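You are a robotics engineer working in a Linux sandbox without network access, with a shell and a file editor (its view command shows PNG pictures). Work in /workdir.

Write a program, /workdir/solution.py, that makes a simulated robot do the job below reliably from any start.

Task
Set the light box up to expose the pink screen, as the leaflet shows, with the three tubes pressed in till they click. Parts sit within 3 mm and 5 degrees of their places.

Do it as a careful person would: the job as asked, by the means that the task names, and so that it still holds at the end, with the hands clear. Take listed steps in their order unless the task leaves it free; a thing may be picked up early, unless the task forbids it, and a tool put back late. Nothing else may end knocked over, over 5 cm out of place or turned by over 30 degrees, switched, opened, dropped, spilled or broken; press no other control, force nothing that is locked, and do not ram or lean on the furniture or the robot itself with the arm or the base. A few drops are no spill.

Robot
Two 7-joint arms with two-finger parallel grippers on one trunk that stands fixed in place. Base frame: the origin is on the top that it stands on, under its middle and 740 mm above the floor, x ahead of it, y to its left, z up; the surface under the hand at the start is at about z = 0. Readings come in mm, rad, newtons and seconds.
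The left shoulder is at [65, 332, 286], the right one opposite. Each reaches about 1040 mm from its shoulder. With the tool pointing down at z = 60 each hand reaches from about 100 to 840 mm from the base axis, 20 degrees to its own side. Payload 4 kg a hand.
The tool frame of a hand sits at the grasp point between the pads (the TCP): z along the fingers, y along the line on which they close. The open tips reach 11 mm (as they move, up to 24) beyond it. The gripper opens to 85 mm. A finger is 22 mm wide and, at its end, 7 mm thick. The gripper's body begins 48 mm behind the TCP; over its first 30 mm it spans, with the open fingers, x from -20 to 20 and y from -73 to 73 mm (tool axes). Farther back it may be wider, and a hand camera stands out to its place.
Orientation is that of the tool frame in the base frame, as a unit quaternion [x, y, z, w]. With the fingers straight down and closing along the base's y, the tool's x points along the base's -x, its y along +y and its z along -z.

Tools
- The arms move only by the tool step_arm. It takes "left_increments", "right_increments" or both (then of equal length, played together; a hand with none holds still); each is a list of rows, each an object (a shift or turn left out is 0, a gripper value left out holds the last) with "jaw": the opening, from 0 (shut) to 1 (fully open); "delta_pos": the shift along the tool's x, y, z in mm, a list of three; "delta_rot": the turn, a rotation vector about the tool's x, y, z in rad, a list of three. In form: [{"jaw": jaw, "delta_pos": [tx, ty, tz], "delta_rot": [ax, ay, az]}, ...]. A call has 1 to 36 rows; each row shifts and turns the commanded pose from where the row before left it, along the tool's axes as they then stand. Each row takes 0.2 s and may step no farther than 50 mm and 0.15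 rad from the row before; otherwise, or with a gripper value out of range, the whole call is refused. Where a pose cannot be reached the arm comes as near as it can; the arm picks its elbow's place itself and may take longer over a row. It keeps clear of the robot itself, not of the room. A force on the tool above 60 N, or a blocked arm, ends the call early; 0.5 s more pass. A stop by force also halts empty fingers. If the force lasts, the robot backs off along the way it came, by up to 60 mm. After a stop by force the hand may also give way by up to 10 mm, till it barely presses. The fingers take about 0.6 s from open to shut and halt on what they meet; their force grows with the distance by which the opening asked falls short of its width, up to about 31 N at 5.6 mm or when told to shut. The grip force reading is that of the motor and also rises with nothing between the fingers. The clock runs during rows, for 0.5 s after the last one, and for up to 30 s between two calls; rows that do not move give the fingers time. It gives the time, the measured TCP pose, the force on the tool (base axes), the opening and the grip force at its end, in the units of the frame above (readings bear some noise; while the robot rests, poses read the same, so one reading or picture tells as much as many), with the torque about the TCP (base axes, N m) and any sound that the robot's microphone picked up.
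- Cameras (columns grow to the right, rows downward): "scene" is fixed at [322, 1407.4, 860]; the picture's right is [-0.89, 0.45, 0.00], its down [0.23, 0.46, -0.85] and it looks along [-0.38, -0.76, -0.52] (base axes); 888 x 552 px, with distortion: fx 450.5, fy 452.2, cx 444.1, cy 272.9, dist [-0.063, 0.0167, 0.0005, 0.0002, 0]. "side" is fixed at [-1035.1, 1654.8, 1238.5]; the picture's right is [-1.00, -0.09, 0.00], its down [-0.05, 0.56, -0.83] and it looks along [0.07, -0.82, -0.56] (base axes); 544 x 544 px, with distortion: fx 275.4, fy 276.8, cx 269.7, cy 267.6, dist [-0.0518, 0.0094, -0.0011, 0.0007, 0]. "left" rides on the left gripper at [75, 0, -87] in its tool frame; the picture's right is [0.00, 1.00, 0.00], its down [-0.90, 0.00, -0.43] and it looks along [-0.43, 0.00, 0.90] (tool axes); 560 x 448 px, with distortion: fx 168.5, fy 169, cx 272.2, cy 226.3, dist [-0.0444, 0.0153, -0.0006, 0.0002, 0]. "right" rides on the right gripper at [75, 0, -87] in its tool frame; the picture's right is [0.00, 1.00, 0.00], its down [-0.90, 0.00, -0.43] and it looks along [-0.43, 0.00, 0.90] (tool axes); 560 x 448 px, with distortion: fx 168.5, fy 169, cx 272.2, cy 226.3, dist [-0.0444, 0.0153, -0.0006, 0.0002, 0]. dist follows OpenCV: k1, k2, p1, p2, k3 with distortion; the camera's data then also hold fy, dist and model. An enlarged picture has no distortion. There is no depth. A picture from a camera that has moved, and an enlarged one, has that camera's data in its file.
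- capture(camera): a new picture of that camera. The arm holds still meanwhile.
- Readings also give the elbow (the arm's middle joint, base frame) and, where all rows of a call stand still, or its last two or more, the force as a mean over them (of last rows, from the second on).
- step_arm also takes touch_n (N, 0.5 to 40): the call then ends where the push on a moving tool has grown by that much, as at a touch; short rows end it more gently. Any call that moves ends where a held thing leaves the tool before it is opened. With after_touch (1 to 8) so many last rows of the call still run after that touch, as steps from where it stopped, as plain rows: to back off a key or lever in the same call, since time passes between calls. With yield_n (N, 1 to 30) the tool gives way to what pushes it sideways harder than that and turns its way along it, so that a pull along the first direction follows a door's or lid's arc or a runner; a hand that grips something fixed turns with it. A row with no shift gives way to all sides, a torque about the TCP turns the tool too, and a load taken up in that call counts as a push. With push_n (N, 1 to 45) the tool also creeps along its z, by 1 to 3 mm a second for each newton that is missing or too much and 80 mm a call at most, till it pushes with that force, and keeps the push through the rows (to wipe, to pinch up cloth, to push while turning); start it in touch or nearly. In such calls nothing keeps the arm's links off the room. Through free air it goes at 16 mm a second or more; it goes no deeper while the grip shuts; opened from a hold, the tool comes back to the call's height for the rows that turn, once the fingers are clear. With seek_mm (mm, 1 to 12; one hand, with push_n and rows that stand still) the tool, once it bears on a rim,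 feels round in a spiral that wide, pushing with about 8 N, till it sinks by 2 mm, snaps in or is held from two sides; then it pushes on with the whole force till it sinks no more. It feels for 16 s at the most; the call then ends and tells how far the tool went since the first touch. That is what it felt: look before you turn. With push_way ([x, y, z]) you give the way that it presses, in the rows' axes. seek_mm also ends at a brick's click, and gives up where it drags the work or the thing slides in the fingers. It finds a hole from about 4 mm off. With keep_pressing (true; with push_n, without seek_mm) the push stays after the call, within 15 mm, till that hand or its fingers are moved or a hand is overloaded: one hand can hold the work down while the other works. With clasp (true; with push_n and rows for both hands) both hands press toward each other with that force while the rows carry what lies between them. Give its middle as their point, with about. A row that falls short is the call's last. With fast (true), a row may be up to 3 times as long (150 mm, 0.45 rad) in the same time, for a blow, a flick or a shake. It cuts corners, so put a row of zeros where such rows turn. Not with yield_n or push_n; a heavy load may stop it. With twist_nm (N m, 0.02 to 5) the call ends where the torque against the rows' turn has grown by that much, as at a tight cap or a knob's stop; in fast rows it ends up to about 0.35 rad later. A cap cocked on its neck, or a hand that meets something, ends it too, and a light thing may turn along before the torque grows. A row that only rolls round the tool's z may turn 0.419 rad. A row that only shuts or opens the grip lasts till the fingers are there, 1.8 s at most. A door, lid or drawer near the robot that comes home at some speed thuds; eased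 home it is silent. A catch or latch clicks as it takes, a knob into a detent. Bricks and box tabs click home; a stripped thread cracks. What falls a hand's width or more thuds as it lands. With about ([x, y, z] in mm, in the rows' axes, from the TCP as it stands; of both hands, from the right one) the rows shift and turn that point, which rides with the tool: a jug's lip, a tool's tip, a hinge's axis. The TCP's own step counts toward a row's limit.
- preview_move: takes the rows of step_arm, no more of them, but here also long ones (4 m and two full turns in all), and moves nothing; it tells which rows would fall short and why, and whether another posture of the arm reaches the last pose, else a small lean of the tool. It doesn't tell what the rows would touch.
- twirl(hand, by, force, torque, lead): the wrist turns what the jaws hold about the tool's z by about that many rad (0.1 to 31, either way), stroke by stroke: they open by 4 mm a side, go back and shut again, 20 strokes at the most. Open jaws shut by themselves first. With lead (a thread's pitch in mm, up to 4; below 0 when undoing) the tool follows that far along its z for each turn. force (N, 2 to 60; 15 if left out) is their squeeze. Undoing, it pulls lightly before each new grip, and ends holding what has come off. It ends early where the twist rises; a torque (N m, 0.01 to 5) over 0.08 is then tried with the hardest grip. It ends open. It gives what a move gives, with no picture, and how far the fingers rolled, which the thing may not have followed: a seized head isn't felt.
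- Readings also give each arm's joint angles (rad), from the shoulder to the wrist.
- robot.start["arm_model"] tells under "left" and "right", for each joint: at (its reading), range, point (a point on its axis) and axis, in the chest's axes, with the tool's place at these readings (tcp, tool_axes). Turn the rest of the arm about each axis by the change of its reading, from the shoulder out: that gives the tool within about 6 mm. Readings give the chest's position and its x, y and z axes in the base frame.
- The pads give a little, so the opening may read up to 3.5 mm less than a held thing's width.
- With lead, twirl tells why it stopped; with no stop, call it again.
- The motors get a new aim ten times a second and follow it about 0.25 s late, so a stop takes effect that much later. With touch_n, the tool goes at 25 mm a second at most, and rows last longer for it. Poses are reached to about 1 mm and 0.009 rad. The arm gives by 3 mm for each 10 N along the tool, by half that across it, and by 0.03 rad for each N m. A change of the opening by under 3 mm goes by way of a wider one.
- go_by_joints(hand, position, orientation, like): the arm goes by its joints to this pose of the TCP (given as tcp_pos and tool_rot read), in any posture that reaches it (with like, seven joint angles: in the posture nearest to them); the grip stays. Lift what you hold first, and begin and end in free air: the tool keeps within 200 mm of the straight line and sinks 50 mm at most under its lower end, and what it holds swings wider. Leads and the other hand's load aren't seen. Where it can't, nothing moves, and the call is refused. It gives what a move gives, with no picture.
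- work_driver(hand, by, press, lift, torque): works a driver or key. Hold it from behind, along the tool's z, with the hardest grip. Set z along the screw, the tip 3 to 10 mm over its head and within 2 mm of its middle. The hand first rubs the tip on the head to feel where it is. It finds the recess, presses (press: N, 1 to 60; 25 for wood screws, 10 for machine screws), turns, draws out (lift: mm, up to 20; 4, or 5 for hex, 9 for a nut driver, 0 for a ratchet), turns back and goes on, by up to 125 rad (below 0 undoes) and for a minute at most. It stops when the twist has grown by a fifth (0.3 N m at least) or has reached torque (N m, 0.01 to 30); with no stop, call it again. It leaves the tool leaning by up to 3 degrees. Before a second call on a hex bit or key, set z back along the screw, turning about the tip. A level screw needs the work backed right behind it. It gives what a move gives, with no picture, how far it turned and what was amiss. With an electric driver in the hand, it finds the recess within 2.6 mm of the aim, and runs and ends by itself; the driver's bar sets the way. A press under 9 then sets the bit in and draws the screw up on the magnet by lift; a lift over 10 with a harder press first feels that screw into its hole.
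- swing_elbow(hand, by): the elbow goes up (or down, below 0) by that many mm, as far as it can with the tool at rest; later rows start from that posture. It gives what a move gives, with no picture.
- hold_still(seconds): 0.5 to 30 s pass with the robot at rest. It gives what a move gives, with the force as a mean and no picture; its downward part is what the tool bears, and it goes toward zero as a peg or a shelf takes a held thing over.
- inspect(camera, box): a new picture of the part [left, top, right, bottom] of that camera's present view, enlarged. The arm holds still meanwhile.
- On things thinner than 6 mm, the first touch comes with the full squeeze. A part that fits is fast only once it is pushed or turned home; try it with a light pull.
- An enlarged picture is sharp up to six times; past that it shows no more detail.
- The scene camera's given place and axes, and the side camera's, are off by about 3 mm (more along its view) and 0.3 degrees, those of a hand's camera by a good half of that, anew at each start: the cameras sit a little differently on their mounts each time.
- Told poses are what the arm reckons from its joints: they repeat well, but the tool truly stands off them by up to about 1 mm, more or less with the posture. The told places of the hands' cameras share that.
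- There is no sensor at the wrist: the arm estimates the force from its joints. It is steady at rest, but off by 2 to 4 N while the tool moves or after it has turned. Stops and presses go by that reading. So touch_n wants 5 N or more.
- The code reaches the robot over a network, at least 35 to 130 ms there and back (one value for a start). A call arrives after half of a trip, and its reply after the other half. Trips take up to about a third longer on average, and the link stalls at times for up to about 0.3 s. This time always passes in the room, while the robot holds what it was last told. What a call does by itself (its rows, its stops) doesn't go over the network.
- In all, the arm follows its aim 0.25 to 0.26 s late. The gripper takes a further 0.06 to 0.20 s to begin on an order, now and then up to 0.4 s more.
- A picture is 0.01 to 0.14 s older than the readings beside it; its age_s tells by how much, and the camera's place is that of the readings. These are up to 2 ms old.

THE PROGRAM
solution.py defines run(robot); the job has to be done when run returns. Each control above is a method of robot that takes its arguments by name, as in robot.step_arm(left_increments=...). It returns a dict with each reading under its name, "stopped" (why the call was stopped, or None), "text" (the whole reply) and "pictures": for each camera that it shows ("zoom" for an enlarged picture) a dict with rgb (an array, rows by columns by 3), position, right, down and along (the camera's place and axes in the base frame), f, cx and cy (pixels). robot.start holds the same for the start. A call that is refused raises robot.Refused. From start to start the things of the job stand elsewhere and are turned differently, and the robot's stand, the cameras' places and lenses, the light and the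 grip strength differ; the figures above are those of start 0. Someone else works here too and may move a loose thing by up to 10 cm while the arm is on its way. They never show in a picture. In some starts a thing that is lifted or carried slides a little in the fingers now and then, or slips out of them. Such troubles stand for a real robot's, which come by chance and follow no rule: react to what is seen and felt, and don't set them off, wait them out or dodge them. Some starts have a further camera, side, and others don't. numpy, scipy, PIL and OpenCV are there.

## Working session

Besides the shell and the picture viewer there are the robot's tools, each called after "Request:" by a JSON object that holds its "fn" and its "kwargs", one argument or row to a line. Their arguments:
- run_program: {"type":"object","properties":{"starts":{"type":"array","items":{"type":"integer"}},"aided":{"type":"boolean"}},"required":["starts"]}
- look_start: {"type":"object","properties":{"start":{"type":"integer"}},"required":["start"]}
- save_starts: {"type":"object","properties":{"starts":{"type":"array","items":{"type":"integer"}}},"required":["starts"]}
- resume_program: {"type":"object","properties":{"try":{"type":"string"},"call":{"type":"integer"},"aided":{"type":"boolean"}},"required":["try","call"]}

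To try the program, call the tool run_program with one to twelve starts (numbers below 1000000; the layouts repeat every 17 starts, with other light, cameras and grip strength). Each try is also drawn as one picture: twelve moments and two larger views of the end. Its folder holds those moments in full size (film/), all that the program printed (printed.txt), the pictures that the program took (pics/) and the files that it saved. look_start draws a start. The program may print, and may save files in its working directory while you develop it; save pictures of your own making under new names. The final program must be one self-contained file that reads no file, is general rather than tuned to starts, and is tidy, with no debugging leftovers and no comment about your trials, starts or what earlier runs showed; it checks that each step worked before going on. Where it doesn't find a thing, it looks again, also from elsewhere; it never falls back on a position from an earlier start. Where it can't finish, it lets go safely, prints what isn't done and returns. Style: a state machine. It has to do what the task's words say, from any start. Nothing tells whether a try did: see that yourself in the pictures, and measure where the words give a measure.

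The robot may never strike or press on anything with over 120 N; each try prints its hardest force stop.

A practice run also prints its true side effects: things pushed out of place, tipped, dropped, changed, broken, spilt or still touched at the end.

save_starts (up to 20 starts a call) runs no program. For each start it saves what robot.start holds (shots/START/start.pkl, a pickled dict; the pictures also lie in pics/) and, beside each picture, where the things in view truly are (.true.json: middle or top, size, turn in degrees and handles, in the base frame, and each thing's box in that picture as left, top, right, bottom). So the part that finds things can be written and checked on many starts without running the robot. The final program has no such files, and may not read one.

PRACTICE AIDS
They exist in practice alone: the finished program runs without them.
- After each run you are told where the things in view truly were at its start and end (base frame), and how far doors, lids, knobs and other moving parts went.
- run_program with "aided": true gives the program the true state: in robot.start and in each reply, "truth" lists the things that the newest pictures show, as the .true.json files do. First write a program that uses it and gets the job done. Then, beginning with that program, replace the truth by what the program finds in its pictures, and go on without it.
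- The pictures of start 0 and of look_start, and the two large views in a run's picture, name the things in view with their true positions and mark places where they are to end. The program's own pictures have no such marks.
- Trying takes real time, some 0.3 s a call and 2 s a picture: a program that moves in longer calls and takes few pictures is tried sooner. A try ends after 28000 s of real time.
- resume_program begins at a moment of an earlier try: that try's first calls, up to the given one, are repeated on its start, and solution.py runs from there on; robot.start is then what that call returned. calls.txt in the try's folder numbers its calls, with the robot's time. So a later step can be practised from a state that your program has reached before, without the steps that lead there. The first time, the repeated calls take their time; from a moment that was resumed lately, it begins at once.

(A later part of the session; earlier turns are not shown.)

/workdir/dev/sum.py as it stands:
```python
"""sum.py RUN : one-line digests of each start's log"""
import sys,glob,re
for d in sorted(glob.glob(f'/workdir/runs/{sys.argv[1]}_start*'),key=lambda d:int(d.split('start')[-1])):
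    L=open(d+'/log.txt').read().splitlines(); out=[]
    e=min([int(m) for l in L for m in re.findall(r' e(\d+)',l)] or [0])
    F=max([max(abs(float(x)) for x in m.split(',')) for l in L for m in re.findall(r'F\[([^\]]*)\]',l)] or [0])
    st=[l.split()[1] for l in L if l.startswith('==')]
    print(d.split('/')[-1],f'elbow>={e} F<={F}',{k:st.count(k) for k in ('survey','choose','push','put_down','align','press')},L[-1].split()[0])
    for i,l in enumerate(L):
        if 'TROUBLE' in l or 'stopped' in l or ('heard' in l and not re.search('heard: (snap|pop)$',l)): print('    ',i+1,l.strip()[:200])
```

Request:
{"fn": "run_program", "kwargs": {
  "starts": [19,23,25,26,28,29,31,32,33]
}}

```text
start 19: the program ran to its end; ended at 512 s after 388 calls; force stops 0; side effects: none; picture: runs/026_start19/film.png
truly, at the start (base frame, mm): framed film glass middle [433.0, 153.0, 17.0], turned -91.0 degrees; coated screen middle [437.0, -420.0, 21.0], turned -90.0 degrees; pressure pad middle [154.0, -166.0, 34.0], turned 71.0 degrees; ring weight middle [248.0, -359.0, 23.0], turned 96.0 degrees; ring weight middle [199.0, -446.0, 21.0], turned -25.0 degrees; lamp tube middle [135.0, 157.0, 8.0], turned 142.0 degrees; lamp tube middle [179.0, -13.0, 8.0], turned -36.0 degrees; lamp tube middle [317.0, 155.0, 23.0], turned -91.0 degrees; light box leaflet middle [652.0, -129.0, 133.0], turned -90.0 degrees; light box middle [361.0, -135.0, 33.0], turned -90.0 degrees; yellow towel middle [618.0, -511.0, 26.0], its own corners [[628.0, -523.0, 3.0], [631.0, -621.0, 28.0], [616.0, -594.0, 52.0], [680.0, -398.0, 10.0]], 21% lying open; pad board middle [362.0, -420.0, 5.0], turned -90.0 degrees; folded green shorts middle [367.0, -820.0, 24.0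], turned -89.0 degrees; folded green shorts middle [359.0, -823.0, 8.0], turned -91.0 degrees; tube board middle [368.0, 154.0, 12.0], turned -91.0 degrees; green shorts middle [622.0, -791.0, 33.0], its own corners (two of the hem, then the upper outer ends) [[571.0, -778.0, 1.0], [581.0, -898.0, 1.0], [691.0, -920.0, 4.0], [713.0, -773.0, 4.0]], the middle of its top edge [641.0, -869.0, 2.0], 17% lying open
truly, at the end (base frame, mm): framed film glass middle [361.0, -134.0, 60.0], turned -90.0 degrees; coated screen middle [360.0, -134.0, 69.0], turned 90.0 degrees; pressure pad middle [360.0, -134.0, 92.0], turned 89.0 degrees; ring weight middle [361.0, -97.0, 100.0], turned -178.0 degrees; ring weight middle [360.0, -172.0, 100.0], turned 46.0 degrees; lamp tube middle [317.0, -135.0, 30.0], turned -90.0 degrees; lamp tube middle [361.0, -135.0, 30.0], turned -90.0 degrees; lamp tube middle [405.0, -135.0, 30.0], turned -90.0 degrees; folded blue t-shirt middle [130.0, 595.0, 31.0], turned -89.0 degrees; folded blue t-shirt middle [140.0, 599.0, 10.0], turned -91.0 degrees; blue t-shirt middle [380.0, 482.0, 36.0], its own corners (two of the hem, then the upper outer ends) [[301.0, 483.0, 2.0], [373.0, 493.0, 2.0], [428.0, 390.0, 1.0], [325.0, 565.0, 1.0]], the middle of its top edge [463.0, 469.0, 5.0], 19% lying open; white tray middle [98.0, -830.0, 18.0], turned -90.0 degrees
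the tube is in place
the tube is in place
the tube is in place
the film glass is in place
the screen is in place
the pad is in place
the ring is in place
the ring is in place
the light box is set up

start 23: the program ran to its end; ended at 537 s after 375 calls; force stops 0; side effects: none; picture: runs/026_start23/film.png
truly, at the start (base frame, mm): framed film glass middle [432.0, 519.0, 17.0], turned 3.0 degrees; coated screen middle [387.0, -95.0, 21.0], turned 142.0 degrees; pressure pad middle [146.0, -75.0, 40.0], turned 117.0 degrees; ring weight middle [214.0, -235.0, 23.0], turned -142.0 degrees; ring weight middle [284.0, -254.0, 21.0], turned -117.0 degrees; lamp tube middle [189.0, 192.0, 8.0], turned 85.0 degrees; lamp tube middle [142.0, 535.0, 14.0], turned -44.0 degrees; lamp tube middle [485.0, 216.0, 8.0], turned -80.0 degrees; light box middle [361.0, 165.0, 33.0], turned -90.0 degrees; pad board middle [343.0, -125.0, 5.0], turned -93.0 degrees; tube board middle [323.0, 488.0, 12.0], turned -96.0 degrees; light box leaflet middle [635.0, 184.0, 133.0], turned -91.0 degrees; blue t-shirt middle [380.0, 782.0, 36.0], its own corners (two of the hem, then the upper outer ends) [[301.0, 782.0, 2.0], [373.0, 793.0, 2.0], [428.0, 690.0, 1.0], [326.0, 865.0, 1.0]], the middle of its top edge [463.0, 769.0, 5.0], 19% lying open; yellow towel middle [618.0, -211.0, 26.0], its own corners [[628.0, -223.0, 3.0], [631.0, -322.0, 28.0], [616.0, -295.0, 52.0], [680.0, -98.0, 10.0]], 21% lying open
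truly, at the end (base frame, mm): framed film glass middle [361.0, 166.0, 60.0], turned -90.0 degrees; coated screen middle [361.0, 165.0, 69.0], turned 90.0 degrees; pressure pad middle [361.0, 166.0, 92.0], turned 90.0 degrees; ring weight middle [361.0, 204.0, 100.0], turned -52.0 degrees; ring weight middle [361.0, 127.0, 100.0], turned 7.0 degrees; lamp tube middle [405.0, 165.0, 30.0], turned 90.0 degrees; lamp tube middle [317.0, 165.0, 30.0], turned 90.0 degrees; white tray middle [98.0, -530.0, 18.0], turned -90.0 degrees; tube board middle [323.0, 488.0, 12.0], turned -96.0 degrees; folded green shorts middle [367.0, -520.0, 24.0], turned -89.0 degrees; folded green shorts middle [359.0, -523.0, 8.0], turned -91.0 degrees
the tube is in place
the tube is in place
the tube is in place
the film glass is in place
the screen is in place
the pad is in place
the ring is in place
the ring is in place
the light box is set up

start 25: the program ran to its end; ended at 1745 s after 632 calls; force stops 0; side effects: none; picture: runs/026_start25/film.png
truly, at the start (base frame, mm): framed film glass middle [441.0, 358.0, 17.0], turned -91.0 degrees; coated screen middle [423.0, -180.0, 21.0], turned 14.0 degrees; pressure pad middle [173.0, -106.0, 41.0], turned 122.0 degrees; ring weight middle [241.0, -256.0, 23.0], turned -124.0 degrees; ring weight middle [468.0, -323.0, 23.0], turned 147.0 degrees; lamp tube middle [221.0, 125.0, 8.0], turned 89.0 degrees; lamp tube middle [166.0, 257.0, 8.0], turned 104.0 degrees; lamp tube middle [263.0, 289.0, 17.0], turned 96.0 degrees; light box leaflet middle [648.0, 70.0, 133.0], turned -90.0 degrees; tube board middle [376.0, 359.0, 12.0], turned -91.0 degrees; pad board middle [361.0, -217.0, 5.0], turned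 -88.0 degrees; light box middle [361.0, 65.0, 33.0], turned -90.0 degrees; yellow towel middle [618.0, -311.0, 26.0], its own corners [[628.0, -323.0, 3.0], [631.0, -421.0, 28.0], [616.0, -394.0, 52.0], [680.0, -198.0, 10.0]], 21% lying open
truly, at the end (base frame, mm): framed film glass middle [441.0, 358.0, 17.0], turned -91.0 degrees; coated screen middle [423.0, -180.0, 21.0], turned 14.0 degrees; pressure pad middle [173.0, -106.0, 41.0], turned 122.0 degrees; ring weight middle [241.0, -256.0, 23.0], turned -124.0 degrees; ring weight middle [468.0, -323.0, 23.0], turned 147.0 degrees; lamp tube middle [405.0, 65.0, 30.0], turned 90.0 degrees; lamp tube middle [71.0, 284.0, 8.0], turned 77.0 degrees; lamp tube middle [361.0, 65.0, 30.0], turned 90.0 degrees; white tray middle [98.0, -630.0, 18.0], turned -90.0 degrees; folded blue t-shirt middle [130.0, 795.0, 31.0], turned -89.0 degrees; folded blue t-shirt middle [140.0, 799.0, 10.0], turned -91.0 degrees; folded green shorts middle [367.0, -620.0, 24.0], turned -89.0 degrees; folded green shorts middle [359.0, -623.0, 8.0], turned -91.0 degrees; blue t-shirt middle [380.0, 682.0, 36.0], its own corners (two of the hem, then the upper outer ends) [[301.0, 683.0, 2.0], [373.0, 693.0, 2.0], [427.0, 590.0, 1.0], [325.0, 765.0, 1.0]], the middle of its top edge [463.0, 669.0, 5.0], 19% lying open
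the tube is in place
the tube is in place
grip: the fingers shut to 0.0 mm, not 15
approach: the tube is not in sight
approach: the tube is not in sight
approach: the tube is not in sight
approach: the tube is not in sight
approach: the tube is not in sight
approach: the tube is not in sight
approach: the tube is not in sight
approach: the tube is not in sight
approach: the tube is not in sight
approach: the tube is not in sight
approach: the tube is not in sight
approach: the tube is not in sight
approach: the tube is not in sight
approach: the tube is not in sight
not done: tube, film glass, screen, pad, ring, ring

start 26: the program ran to its end; ended at 539 s after 399 calls; force stops 0; side effects: none; picture: runs/026_start26/film.png
truly, at the start (base frame, mm): framed film glass middle [460.0, 535.0, 17.0], turned -164.0 degrees; coated screen middle [443.0, -100.0, 21.0], turned -89.0 degrees; pressure pad middle [238.0, -67.0, 43.0], turned 11.0 degrees; ring weight middle [89.0, -84.0, 14.0], turned 174.0 degrees; ring weight middle [297.0, -216.0, 23.0], turned 60.0 degrees; lamp tube middle [248.0, 414.0, 17.0], turned -90.0 degrees; lamp tube middle [190.0, 203.0, 8.0], turned 163.0 degrees; lamp tube middle [142.0, 483.0, 8.0], turned 38.0 degrees; tube board middle [362.0, 455.0, 12.0], turned -90.0 degrees; pad board middle [368.0, -101.0, 5.0], turned -89.0 degrees; light box middle [361.0, 165.0, 33.0], turned -90.0 degrees; light box leaflet middle [648.0, 170.0, 133.0], turned -90.0 degrees; yellow towel middle [618.0, -211.0, 26.0], its own corners [[628.0, -223.0, 3.0], [631.0, -321.0, 28.0], [616.0, -294.0, 52.0], [680.0, -98.0, 10.0]], 21% lying open; blue t-shirt middle [380.0, 782.0, 36.0], its own corners (two of the hem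, then the upper outer ends) [[301.0, 783.0, 2.0], [373.0, 793.0, 2.0], [427.0, 690.0, 1.0], [325.0, 865.0, 1.0]], the middle of its top edge [462.0, 769.0, 5.0], 19% lying open
truly, at the end (base frame, mm): framed film glass middle [361.0, 165.0, 60.0], turned -90.0 degrees; coated screen middle [360.0, 166.0, 69.0], turned 90.0 degrees; pressure pad middle [360.0, 166.0, 92.0], turned -90.0 degrees; ring weight middle [361.0, 128.0, 100.0], turned 173.0 degrees; ring weight middle [360.0, 203.0, 100.0], turned -29.0 degrees; lamp tube middle [405.0, 165.0, 30.0], turned -90.0 degrees; lamp tube middle [317.0, 165.0, 30.0], turned -90.0 degrees; white tray middle [98.0, -530.0, 18.0], turned -90.0 degrees; folded green shorts middle [367.0, -520.0, 24.0], turned -89.0 degrees; folded green shorts middle [359.0, -523.0, 8.0], turned -91.0 degrees; tube board middle [362.0, 455.0, 12.0], turned -90.0 degrees
seat: the tube stopped short of its seat
the tube is in place
the tube is in place
the tube is in place
the film glass is in place
the screen is in place
the pad is in place
the ring is in place
the ring is in place
the light box is set up

start 28: the program ran to its end; ended at 675 s after 464 calls; force stops 0; side effects: none; picture: runs/026_start28/film.png
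truly, at the start (base frame, mm): framed film glass middle [429.0, 312.0, 17.0], turned -89.0 degrees; coated screen middle [406.0, -340.0, 21.0], turned -80.0 degrees; pressure pad middle [177.0, -64.0, 34.0], turned -110.0 degrees; ring weight middle [140.0, -420.0, 14.0], turned 27.0 degrees; ring weight middle [254.0, -301.0, 23.0], turned -170.0 degrees; lamp tube middle [158.0, 315.0, 8.0], turned 89.0 degrees; lamp tube middle [180.0, 76.0, 8.0], turned -148.0 degrees; lamp tube middle [298.0, 252.0, 23.0], turned -93.0 degrees; tube board middle [349.0, 249.0, 12.0], turned -93.0 degrees; light box leaflet middle [631.0, -13.0, 133.0], turned -89.0 degrees; light box middle [361.0, -35.0, 33.0], turned -90.0 degrees; pad board middle [332.0, -353.0, 5.0], turned -80.0 degrees; yellow towel middle [618.0, -411.0, 26.0], its own corners [[628.0, -423.0, 3.0], [631.0, -522.0, 28.0], [616.0, -495.0, 52.0], [680.0, -298.0, 10.0]], 21% lying open
truly, at the end (base frame, mm): framed film glass middle [361.0, -36.0, 60.0], turned -90.0 degrees; coated screen middle [361.0, -35.0, 69.0], turned 89.0 degrees; pressure pad middle [360.0, -35.0, 92.0], turned 89.0 degrees; ring weight middle [360.0, 2.0, 100.0], turned 52.0 degrees; ring weight middle [360.0, -73.0, 100.0], turned -171.0 degrees; lamp tube middle [361.0, -35.0, 30.0], turned -90.0 degrees; folded blue t-shirt middle [130.0, 695.0, 31.0], turned -89.0 degrees; folded blue t-shirt middle [140.0, 699.0, 10.0], turned -91.0 degrees; white tray middle [98.0, -730.0, 18.0], turned -90.0 degrees; blue t-shirt middle [380.0, 582.0, 36.0], its own corners (two of the hem, then the upper outer ends) [[301.0, 582.0, 2.0], [373.0, 593.0, 2.0], [428.0, 490.0, 1.0], [326.0, 665.0, 1.0]], the middle of its top edge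 [463.0, 569.0, 5.0], 19% lying open
the tube is in place
the tube is in place
the tube is in place
seat: the film glass stopped short of its seat
the film glass is in place
the screen is in place
the pad is in place
the ring is in place
check: the ring does not sit right
the ring is in place
the light box is set up

start 29: the program ran to its end; ended at 764 s after 480 calls; force stops 0; side effects: none; picture: runs/026_start29/film.png
truly, at the start (base frame, mm): framed film glass middle [425.0, 262.0, 17.0], turned -91.0 degrees; coated screen middle [426.0, -322.0, 21.0], turned -87.0 degrees; pressure pad middle [179.0, -114.0, 34.0], turned -110.0 degrees; ring weight middle [212.0, -262.0, 23.0], turned 74.0 degrees; ring weight middle [485.0, -146.0, 14.0], turned 166.0 degrees; lamp tube middle [143.0, 256.0, 13.0], turned 1.0 degrees; lamp tube middle [195.0, 334.0, 15.0], turned -172.0 degrees; lamp tube middle [158.0, 58.0, 8.0], turned 57.0 degrees; light box leaflet middle [648.0, -22.0, 133.0], turned -92.0 degrees; light box middle [361.0, -35.0, 33.0], turned -90.0 degrees; tube board middle [360.0, 262.0, 12.0], turned -91.0 degrees; pad board middle [351.0, -326.0, 5.0], turned -87.0 degrees
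truly, at the end (base frame, mm): framed film glass middle [362.0, -34.0, 60.0], turned -90.0 degrees; coated screen middle [362.0, -35.0, 69.0], turned -90.0 degrees; pressure pad middle [362.0, -34.0, 92.0], turned -90.0 degrees; ring weight middle [362.0, -72.0, 100.0], turned 158.0 degrees; ring weight middle [362.0, 5.0, 100.0], turned -112.0 degrees; lamp tube middle [405.0, -35.0, 30.0], turned 90.0 degrees; lamp tube middle [361.0, -35.0, 30.0], turned 90.0 degrees; folded blue t-shirt middle [130.0, 695.0, 31.0], turned -89.0 degrees; folded blue t-shirt middle [140.0, 699.0, 10.0], turned -91.0 degrees; white tray middle [98.0, -730.0, 18.0], turned -90.0 degrees; blue t-shirt middle [380.0, 582.0, 36.0], its own corners (two of the hem, then the upper outer ends) [[301.0, 582.0, 2.0], [373.0, 593.0, 2.0], [428.0, 490.0, 1.0], [326.0, 665.0, 1.0]], the middle of its top edge [463.0, 569.0, 5.0], 19% lying open
the tube is in place
the tube is in place
the tube is in place
grip: stopped in row 7 (left hand): the held thing left the tool; the commanded pose is now the measured one
the film glass is in place
grip: the fingers shut to 0.0 mm, not 20
the screen is in place
the pad is in place
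the ring is in place
the ring is in place
the light box is set up

start 31: the program ran to its end; ended at 553 s after 389 calls; force stops 0; side effects: none; picture: runs/026_start31/film.png
truly, at the start (base frame, mm): framed film glass middle [436.0, 341.0, 17.0], turned -91.0 degrees; coated screen middle [432.0, -202.0, 21.0], turned -85.0 degrees; pressure pad middle [155.0, -79.0, 40.0], turned 179.0 degrees; ring weight middle [280.0, -338.0, 23.0], turned -46.0 degrees; lamp tube middle [165.0, 246.0, 13.0], turned 177.0 degrees; lamp tube middle [175.0, 414.0, 8.0], turned -94.0 degrees; lamp tube middle [321.0, 343.0, 23.0], turned -91.0 degrees; light box leaflet middle [651.0, 95.0, 133.0], turned -91.0 degrees; tube board middle [371.0, 342.0, 12.0], turned -91.0 degrees; yellow towel middle [618.0, -311.0, 26.0], its own corners [[628.0, -323.0, 3.0], [631.0, -422.0, 28.0], [616.0, -395.0, 52.0], [680.0, -198.0, 10.0]], 21% lying open; light box middle [361.0, 65.0, 33.0], turned -90.0 degrees; pad board middle [357.0, -209.0, 5.0], turned -85.0 degrees; blue t-shirt middle [380.0, 682.0, 36.0], its own corners (two of the hem, then the upper outer ends) [[301.0, 682.0, 2.0], [373.0, 693.0, 2.0], [428.0, 590.0, 1.0], [326.0, 765.0, 1.0]], the middle of its top edge [463.0, 669.0, 5.0], 19% lying open
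truly, at the end (base frame, mm): framed film glass middle [360.0, 66.0, 60.0], turned -90.0 degrees; coated screen middle [360.0, 67.0, 69.0], turned 90.0 degrees; pressure pad middle [360.0, 66.0, 92.0], turned -90.0 degrees; ring weight middle [360.0, 29.0, 100.0], turned -8.0 degrees; ring weight middle [360.0, 104.0, 100.0], turned 52.0 degrees; lamp tube middle [317.0, 65.0, 30.0], turned 90.0 degrees; lamp tube middle [361.0, 65.0, 30.0], turned -90.0 degrees; white tray middle [98.0, -630.0, 18.0], turned -90.0 degrees; folded blue t-shirt middle [130.0, 795.0, 31.0], turned -89.0 degrees; folded blue t-shirt middle [140.0, 799.0, 10.0], turned -91.0 degrees; folded green shorts middle [367.0, -620.0, 24.0], turned -89.0 degrees; folded green shorts middle [359.0, -623.0, 8.0], turned -91.0 degrees; blue t-shirt middle [380.0, 682.0, 36.0], its own corners (two of the hem, then the upper outer ends) [[301.0, 682.0, 2.0], [373.0, 693.0, 2.0], [428.0, 590.0, 1.0], [326.0, 765.0, 1.0]], the middle of its top edge [463.0, 669.0, 5.0], 19% lying open
the tube is in place
the tube is in place
the tube is in place
the film glass is in place
the screen is in place
the pad is in place
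the ring is in place
the ring is in place
the light box is set up

start 32: the program ran to its end; ended at 642 s after 460 calls; force stops 0; side effects: none; picture: runs/026_start32/film.png
truly, at the start (base frame, mm): framed film glass middle [430.0, 455.0, 17.0], turned -93.0 degrees; coated screen middle [441.0, -112.0, 21.0], turned -88.0 degrees; pressure pad middle [179.0, 24.0, 40.0], turned -104.0 degrees; ring weight middle [122.0, -175.0, 14.0], turned 156.0 degrees; ring weight middle [326.0, -155.0, 23.0], turned -3.0 degrees; lamp tube middle [170.0, 526.0, 13.0], turned 46.0 degrees; lamp tube middle [309.0, 440.0, 21.0], turned -89.0 degrees; lamp tube middle [154.0, 330.0, 8.0], turned 76.0 degrees; light box middle [361.0, 165.0, 33.0], turned -90.0 degrees; pad board middle [366.0, -115.0, 5.0], turned -88.0 degrees; light box leaflet middle [651.0, 169.0, 133.0], turned -90.0 degrees; tube board middle [365.0, 459.0, 12.0], turned -93.0 degrees; yellow towel middle [618.0, -211.0, 26.0], its own corners [[628.0, -223.0, 3.0], [631.0, -321.0, 28.0], [616.0, -294.0, 52.0], [680.0, -98.0, 10.0]], 21% lying open; blue t-shirt middle [380.0, 782.0, 36.0], its own corners (two of the hem, then the upper outer ends) [[301.0, 783.0, 2.0], [373.0, 793.0, 2.0], [427.0, 690.0, 1.0], [325.0, 865.0, 1.0]], the middle of its top edge [462.0, 769.0, 5.0], 19% lying open
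truly, at the end (base frame, mm): framed film glass middle [361.0, 166.0, 60.0], turned -90.0 degrees; coated screen middle [361.0, 166.0, 69.0], turned 90.0 degrees; pressure pad middle [361.0, 166.0, 92.0], turned 90.0 degrees; ring weight middle [361.0, 127.0, 100.0], turned -113.0 degrees; ring weight middle [361.0, 204.0, 100.0], turned 88.0 degrees; lamp tube middle [405.0, 165.0, 30.0], turned -90.0 degrees; lamp tube middle [361.0, 165.0, 30.0], turned 90.0 degrees; lamp tube middle [317.0, 165.0, 30.0], turned -90.0 degrees; white tray middle [98.0, -530.0, 18.0], turned -90.0 degrees; folded green shorts middle [367.0, -520.0, 24.0], turned -89.0 degrees; folded green shorts middle [359.0, -523.0, 8.0], turned -91.0 degrees; tube board middle [365.0, 459.0, 12.0], turned -93.0 degrees
the tube is in place
the tube is in place
the tube is in place
the film glass is in place
the screen is in place
approach: the pad is not in sight
the pad is in place
the ring is in place
the ring is in place
the light box is set up

start 33: the program ran to its end; ended at 540 s after 389 calls; force stops 0; side effects: none; picture: runs/026_start33/film.png
truly, at the start (base frame, mm): framed film glass middle [402.0, 313.0, 17.0], turned -90.0 degrees; coated screen middle [436.0, -307.0, 21.0], turned 80.0 degrees; pressure pad middle [195.0, -87.0, 39.0], turned 88.0 degrees; ring weight middle [199.0, -269.0, 21.0], turned -108.0 degrees; ring weight middle [293.0, -393.0, 23.0], turned 137.0 degrees; lamp tube middle [220.0, 335.0, 23.0], turned -89.0 degrees; lamp tube middle [145.0, 198.0, 13.0], turned -154.0 degrees; lamp tube middle [174.0, 343.0, 8.0], turned 105.0 degrees; light box leaflet middle [643.0, 8.0, 133.0], turned -91.0 degrees; light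 box middle [361.0, 15.0, 33.0], turned -90.0 degrees; pad board middle [363.0, -274.0, 5.0], turned -88.0 degrees; tube board middle [355.0, 337.0, 12.0], turned -89.0 degrees; yellow towel middle [618.0, -361.0, 26.0], its own corners [[628.0, -373.0, 3.0], [631.0, -471.0, 28.0], [616.0, -444.0, 52.0], [680.0, -248.0, 10.0]], 21% lying open
truly, at the end (base frame, mm): framed film glass middle [361.0, 16.0, 60.0], turned -90.0 degrees; coated screen middle [361.0, 17.0, 69.0], turned -90.0 degrees; pressure pad middle [361.0, 16.0, 92.0], turned -89.0 degrees; ring weight middle [361.0, 54.0, 100.0], turned -79.0 degrees; ring weight middle [361.0, -22.0, 100.0], turned 108.0 degrees; lamp tube middle [405.0, 15.0, 30.0], turned -90.0 degrees; lamp tube middle [317.0, 15.0, 30.0], turned 90.0 degrees; white tray middle [98.0, -680.0, 18.0], turned -90.0 degrees; folded blue t-shirt middle [130.0, 745.0, 31.0], turned -89.0 degrees; folded blue t-shirt middle [140.0, 749.0, 10.0], turned -91.0 degrees; blue t-shirt middle [380.0, 632.0, 36.0], its own corners (two of the hem, then the upper outer ends) [[301.0, 633.0, 2.0], [373.0, 643.0, 2.0], [427.0, 540.0, 1.0], [325.0, 715.0, 1.0]], the middle of its top edge [463.0, 619.0, 5.0], 19% lying open; folded green shorts middle [367.0, -670.0, 24.0], turned -89.0 degrees
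the tube is in place
the tube is in place
the tube is in place
seat: the film glass stopped short of its seat
the film glass is in place
the screen is in place
the pad is in place
the ring is in place
the ring is in place
the light box is set up
```

```bash
cd /workdir; python dev/sum.py 026 | grep -v "not in sight$" ; grep -n "TROUBLE" runs/026_start25/log.txt | head -3; awk 'NR>=112 && NR<=215' runs/026_start25/log.txt | cut -c1-210
```

```text
026_start19 elbow>=476 F<=14.9 {'survey': 1, 'choose': 10, 'push': 0, 'put_down': 0, 'align': 8, 'press': 3} 512.0
026_start23 elbow>=541 F<=14.0 {'survey': 1, 'choose': 9, 'push': 0, 'put_down': 0, 'align': 8, 'press': 3} 537.2
026_start25 elbow>=498 F<=10.2 {'survey': 15, 'choose': 17, 'push': 0, 'put_down': 0, 'align': 2, 'press': 2} 1745.4
     137 !! TROUBLE the fingers shut to 0.0 mm, not 15
026_start26 elbow>=429 F<=12.3 {'survey': 1, 'choose': 10, 'push': 0, 'put_down': 0, 'align': 9, 'press': 2} 538.7
026_start28 elbow>=437 F<=11.2 {'survey': 2, 'choose': 10, 'push': 0, 'put_down': 0, 'align': 10, 'press': 3} 674.8
     451 !! TROUBLE the ring does not sit right
026_start29 elbow>=440 F<=13.6 {'survey': 3, 'choose': 11, 'push': 0, 'put_down': 0, 'align': 8, 'press': 2} 763.6
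     198 283.3 l step 7 [498.3, 156.7, 76.2] F[-2.1, 0.1, -0.5] w0.0 G29 q3=0.0 q7=-1.0 e618 stopped in row 7 (left hand): the held thing left the tool; the commanded pose is now the measured one
     199 !! TROUBLE stopped in row 7 (left hand): the held thing left the tool; the commanded pose is now the measured one
     293 !! TROUBLE the fingers shut to 0.0 mm, not 20
026_start31 elbow>=528 F<=13.3 {'survey': 1, 'choose': 9, 'push': 0, 'put_down': 0, 'align': 8, 'press': 2} 552.4
026_start32 elbow>=540 F<=13.3 {'survey': 2, 'choose': 14, 'push': 0, 'put_down': 0, 'align': 8, 'press': 2} 642.0
026_start33 elbow>=449 F<=13.7 {'survey': 1, 'choose': 9, 'push': 0, 'put_down': 0, 'align': 9, 'press': 2} 539.5
137:!! TROUBLE the fingers shut to 0.0 mm, not 15
172:!! TROUBLE the tube is not in sight
207:!! TROUBLE the tube is not in sight
  170.4 r step 1 [405.7, 64.7, 52.9] F[-0.1, 1.5, 1.5] w14.8 G37 q3=-0.0 q7=0.7 e581 
== release tube cpu 24
  171.6 r step 2J [405.7, 64.5, 53.9] F[0.3, 1.5, 0.1] w23.7 G0 q3=-0.0 q7=0.7 e581 
== check tube cpu 24
  172.9 r step 4 [405.7, 64.7, 77.6] F[-0.5, -0.2, 0.0] w23.7 G0 q3=-0.0 q7=0.7 e592 
  173.9 r step 2 [406.5, 64.2, 124.0] F[0.2, -0.5, 0.3] w23.7 G0 q3=-0.0 q7=0.7 e611 
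  175.4 r step 2J [406.6, 64.4, 123.6] F[0.3, 0.2, 0.3] w85.2 G0 q3=-0.0 q7=0.7 e611 
   fit#37 measure_base v[26, 27] light box [362.   65.2  -1.6] yaw -90.0 tilt 0.1 sc 0.75 d [-0.2  0.1 -0.1] [ 0.1  0.1 -0. ]
   fit#38 check v[26, 27] tube [405.9  64.8  27.2] yaw 90.2 tilt -0.7 sc 0.70 d [-0.9 -0.3 -0.9] [-0.   0.1 -0. ]
   misfit [0.4 1.1 0.5]
== choose tube cpu 24
   plan tube [166.4 257.4   9. ] yaw 104.5 tilt 0.1 sc 0.60 right cost 3.1 at [-11.4  -0.   -3. ] lean 12 open 31  [318.1  65.3  28.4]
== approach tube cpu 25
  178.6 r step 2J [406.6, 64.4, 123.6] F[0.3, -0.1, -0.4] w30.8 G0 q3=-0.0 q7=0.7 e611 
  180.3 r step 6 [406.8, 65.1, 251.2] F[0.0, 0.3, 0.5] w30.8 G0 q3=-0.1 q7=0.7 e642 
  182.1 r go_b 0 [235.2, 209.4, 249.8] F[-1.0, 0.5, -0.3] w30.8 G0 q3=-0.0 q7=0.7 e648 
  183.6 r step 5 [230.4, 230.8, 146.4] F[0.0, 0.8, -0.6] w30.8 G0 q3=-0.1 q7=0.7 e613 
   search#39 tube v28-28:  [166.1 257.5   7.7] yaw 104.4 tilt -0.3 sc 0.67
  187.1 r step 6 [173.3, 232.5, 73.7] F[-0.3, 1.8, -0.1] w30.8 G0 q3=-0.1 q7=0.6 e592 
   search#40 tube v29-30:  [166.4 257.4   7.5] yaw 104.2 tilt -0.2 sc 0.73
   search#41 tube v28-30:  [166.3 257.3   7.8] yaw 104.2 tilt 0.4 sc 0.71
== grip tube cpu 27
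  190.7 r step 1 [172.1, 235.4, 59.3] F[0.2, 0.8, -0.2] w30.8 G0 q3=-0.1 q7=0.6 e584 
  193.5 r step 11 T6 [171.1, 241.5, 28.5] F[-1.9, 0.7, -0.5] w30.8 G0 q3=-0.0 q7=0.6 e566 
  194.8 r step 2J [170.8, 241.7, 28.6] F[-1.1, 0.0, 0.1] w0.0 G29 q3=-0.0 q7=0.6 e566 
!! TROUBLE the fingers shut to 0.0 mm, not 15
== recover tube cpu 27
  197.2 r step 2J [170.8, 241.7, 28.5] F[-0.7, 0.7, 0.2] w10.0 G0 q3=-0.0 q7=0.6 e566 
  198.6 r step 4 [171.9, 236.4, 51.5] F[-0.7, 0.2, -1.4] w10.0 G0 q3=-0.0 q7=0.6 e580 
  199.5 r step 2 [174.1, 226.2, 97.3] F[0.2, 0.0, -0.4] w10.0 G0 q3=-0.0 q7=0.6 e607 
== survey tube cpu 27
  201.5 r step 7 [182.5, 193.6, 250.7] F[-0.7, 0.2, -0.8] w10.0 G0 q3=-0.0 q7=0.6 e663 
  203.1 r step 2J [181.9, 193.9, 249.7] F[-0.7, 0.4, -0.2] w85.2 G0 q3=-0.0 q7=0.6 e663 
  212.4 r go_b 0 [289.7, -80.8, 289.8] F[-1.1, 1.1, -0.1] w85.2 G0 q3=0.1 q7=-2.4 e704 
  216.0 r go_b 0 [289.7, -280.2, 289.4] F[-0.2, -1.0, 0.3] w85.2 G0 q3=0.0 q7=-1.8 e702 
  220.2 r go_b 0 [289.9, -480.2, 289.9] F[1.4, 0.1, -0.5] w85.2 G0 q3=0.2 q7=-1.0 e706 
  224.9 r go_b 0 [199.8, -190.0, 290.0] F[0.7, -2.5, -1.3] w85.2 G0 q3=-0.0 q7=-0.8 e694 
  233.3 r go_b 0 [79.6, -544.9, 340.2] F[2.0, -1.1, 1.4] w85.2 G0 q3=0.1 q7=1.5 e696 
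  245.1 l go_b 0 [290.4, 79.6, 289.5] F[-0.2, 0.8, -2.1] w85.2 G0 q3=-0.1 q7=-2.4 e704 
  248.7 l go_b 0 [289.6, 280.2, 290.3] F[-1.2, 0.2, -2.6] w85.2 G0 q3=-0.0 q7=-1.8 e702 
  252.8 l go_b 0 [289.9, 480.7, 289.8] F[-1.4, 0.2, -1.9] w85.2 G0 q3=0.2 q7=-1.0 e706 
  257.6 l go_b 0 [199.9, 189.7, 289.5] F[-1.8, 1.4, -2.3] w85.2 G0 q3=-0.0 q7=-0.8 e694 
   search#42 light box v31-38:  [360.9  65.3   0.3] yaw -90.0 tilt 0.5 sc 0.72
   search#43 leaflet v31-38:  [649.5  69.4   0. ] yaw -89.9 tilt 0.0 sc 0.53 |  [456.6 437.7   0. ] yaw -90.6 tilt 0.0 sc 0.39
   search#44 film glass v31-38:  [439.8 358.4   8.6] yaw -90.9 tilt 0.3 sc 0.80
   search#45 screen v31-38:  [ 423.9 -180.     6.7] yaw 14.1 tilt 0.3 sc 0.78
   search#46 pad v31-38:  [ 177.4 -105.3    6. ] yaw 122.1 tilt 5.0 sc 0.59
   search#47 tube v31-38: 
   search#48 tube v31-38:  [ 68.4 267.1  48.8] yaw -128.8 tilt -37.0 sc 0.39 |  [ 62.3 260.7  44.6] yaw -125.0 tilt -32.7 sc 0.38 |  [ 52.7 250.9  41.7] yaw -121.4 tilt -29.7 sc 0.37 |  [ 88.6 260.5  56.1] yaw 
   search#49 ring v31-38:  [ 241.6 -256.3    7.3] yaw -0.0 tilt 0.7 sc 0.71 |  [ 468.8 -323.1    7.5] yaw 0.0 tilt 1.0 sc 0.63 |  [433.4 141.5   3.7] yaw 0.0 tilt 1.5 sc 0.28
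   search#50 tube board v31-38:  [375.  359.3  -0.2] yaw -91.0 tilt 0.0 sc 0.67 |  [ 361.4 -221.7   -0.2] yaw -88.1 tilt 0.0 sc 0.33
   search#51 pad board v31-38:  [ 361.4 -216.9   -0.2] yaw -88.2 tilt 0.0 sc 0.54 |  [375.1 364.5  -0.2] yaw -91.1 tilt 0.0 sc 0.47
   BELIEF [([68.0, 267.0, 49.0], -129, 37, 0.39)]
== choose tube cpu 55
   plan tube [ 68.4 267.1  48.8] yaw -128.8 tilt -37.0 sc 0.39 left cost 5.4 at [24.   1.1 -5.1] lean 12 open 31  [317.1  65.3  30.6]
== approach tube cpu 56
  288.9 l step 2J [199.9, 189.9, 290.0] F[-2.6, 3.6, -1.0] w30.8 G0 q3=-0.0 q7=-0.8 e694 
  294.5 l go_b 0 [-133.7, 196.8, 250.1] F[-0.8, 1.8, 0.1] w30.8 G0 q3=-0.1 q7=-0.3 e670 
  296.2 l step 6 [-55.3, 245.9, 133.3] F[-0.3, 1.0, -0.4] w30.8 G0 q3=-0.1 q7=-0.3 e657 
   search#52 tube v39-39: 
!! TROUBLE the tube is not in sight
== recover tube cpu 57
  300.3 l step 4 [-68.7, 237.8, 152.4] F[-1.6, 0.8, -0.6] w30.8 G0 q3=-0.1 q7=-0.3 e663 
  301.3 l step 2 [-93.3, 222.6, 189.0] F[-0.3, 1.5, -1.4] w30.8 G0 q3=-0.1 q7=-0.3 e669 
== survey tube cpu 57
  302.7 l step 4 [-134.8, 196.9, 249.9] F[0.4, 0.7, 1.1] w30.8 G0 q3=-0.1 q7=-0.3 e671 
  304.2 l step 2J [-134.6, 196.8, 250.3] F[0.2, 0.2, 0.1] w85.2 G0 q3=-0.1 q7=-0.3 e671 
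  317.9 l go_b 0 [419.8, -40.0, 290.1] F[-0.5, 1.1, 0.4] w85.2 G0 q3=0.0 q7=-2.4 e652 
  320.9 l go_b 0 [419.8, 160.2, 290.3] F[-1.7, 1.0, -0.3] w85.2 G0 q3=0.0 q7=-2.0 e695 
  324.3 l go_b 0 [419.8, 360.5, 289.5] F[-2.4, 1.2, -1.6] w85.2 G0 q3=0.1 q7=-1.5 e702 
  328.2 l go_b 0 [329.7, 69.5, 290.0] F[-2.0, 1.9, -2.8] w85.2 G0 q3=-0.0 q7=-0.8 e699 
  336.6 l go_b 0 [80.3, 545.0, 339.8] F[-1.6, 1.2, -0.1] w85.2 G0 q3=0.1 q7=1.5 e695 
  348.3 r go_b 0 [420.0, 39.7, 289.5] F[-0.8, 0.0, 0.2] w85.2 G0 q3=-0.0 q7=-2.4 e652 
  351.2 r go_b 0 [419.7, -160.0, 290.2] F[-1.5, 0.3, 0.4] w85.2 G0 q3=0.0 q7=-2.0 e695 
  354.6 r go_b 0 [420.2, -360.4, 290.1] F[-1.2, 0.6, 0.5] w85.2 G0 q3=0.0 q7=-1.5 e702 
  358.5 r go_b 0 [329.8, -69.8, 289.8] F[1.5, -1.8, -0.3] w85.2 G0 q3=-0.0 q7=-0.8 e699 
   search#53 light box v40-47:  [361.   65.8  -0. ] yaw -89.9 tilt 0.3 sc 0.66
   search#54 leaflet v40-47:  [648.5  73.1   0. ] yaw -89.9 tilt 0.0 sc 0.47
   search#55 film glass v40-47:  [440.5 358.8   8.5] yaw -91.0 tilt 0.1 sc 0.82
   search#56 screen v40-47:  [ 423.  -180.     7.2] yaw 14.0 tilt 0.2 sc 0.77
   search#57 pad v40-47:  [ 177.4 -106.     5.9] yaw 121.9 tilt 3.7 sc 0.53
   search#58 tube v40-47: 
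   search#59 tube v40-47:  [ 66.4 262.5  41. ] yaw -132.5 tilt -29.0 sc 0.25 |  [ 58.1 254.8  38.5] yaw -129.5 tilt -26.6 sc 0.25
   search#60 ring v40-47:  [ 468.4 -322.9    8.1] yaw 0.0 tilt 0.7 sc 0.70 |  [ 241.3 -255.7    8.5] yaw -0.0 tilt 0.6 sc 0.69
   search#61 tube board v40-47:  [376.4 359.6   0. ] yaw -91.0 tilt 0.0 sc 0.38 |  [ 362.  -221.5   -0.1] yaw -88.3 tilt 0.0 sc 0.34
   search#62 pad board v40-47:  [ 361.9 -216.6   -0.1] yaw -88.2 tilt 0.0 sc 0.51 |  [376.5 364.8   0.1] yaw -91.0 tilt 0.0 sc 0.33
   BELIEF [([66.0, 263.0, 41.0], -133, 29, 0.25)]
== choose tube cpu 86
   plan tube [ 66.4 262.5  41. ] yaw -132.5 tilt -29.0 sc 0.25 left cost 7.2 at [11.4  0.6 -2.9] lean 17 open 31 staging [200.  125.8   8. ]
== approach tube cpu 110
  396.7 r go_b 0 [80.2, -544.5, 340.1] F[0.7, -1.0, -0.1] w85.2 G0 q3=0.1 q7=1.5 e695 
  398.3 l step 2J [80.1, 545.0, 339.8] F[-1.1, 2.0, -1.4] w31.2 G0 q3=0.1 q7=1.5 e696 
  410.3 l go_b 0 [-155.8, 191.8, 250.0] F[-0.6, -0.1, -0.3] w31.2 G0 q3=-0.1 q7=-0.3 e653 
  412.2 l step 7 [-59.4, 247.2, 129.0] F[-1.5, 0.1, 0.0] w30.8 G0 q3=-0.1 q7=-0.3 e641 
   search#63 tube v48-48: 
!! TROUBLE the tube is not in sight
== recover tube cpu 111
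  416.4 l step 4 [-73.7, 239.3, 146.9] F[-0.8, 0.7, -1.0] w31.2 G0 q3=-0.1 q7=-0.3 e647 
  417.3 l step 2 [-100.1, 223.9, 180.9] F[0.2, 0.0, -1.1] w31.2 G0 q3=-0.1 q7=-0.3 e653 
== survey tube cpu 111
  418.7 l step 4 [-154.3, 192.6, 250.3] F[0.4, 0.9, -1.3] w31.2 G0 q3=-0.1 q7=-0.3 e654 
  420.1 l step 2J [-154.8, 192.4, 250.6] F[-0.4, 0.4, -1.1] w85.2 G0 q3=-0.1 q7=-0.3 e654 
  429.8 l go_b 0 [349.9, 19.8, 290.1] F[-1.7, 0.6, -1.5] w85.2 G0 q3=0.0 q7=-2.4 e688 
  433.0 l go_b 0 [349.9, 220.3, 290.0] F[-0.2, 1.1, -1.0] w85.2 G0 q3=0.1 q7=-1.9 e706 
```

```bash
cd /workdir; python dev/show.py 026_25 v30 v36 v38 48:0 v39 52 ; ls runs/026_start25/film
```

```text
(1680, 1400, 3)
00_0s.png
01_84s.png
02_113s.png
03_165s.png
04_245s.png
05_321s.png
06_506s.png
07_646s.png
08_939s.png
09_1306s.png
10_1495s.png
11_1745s.png
```

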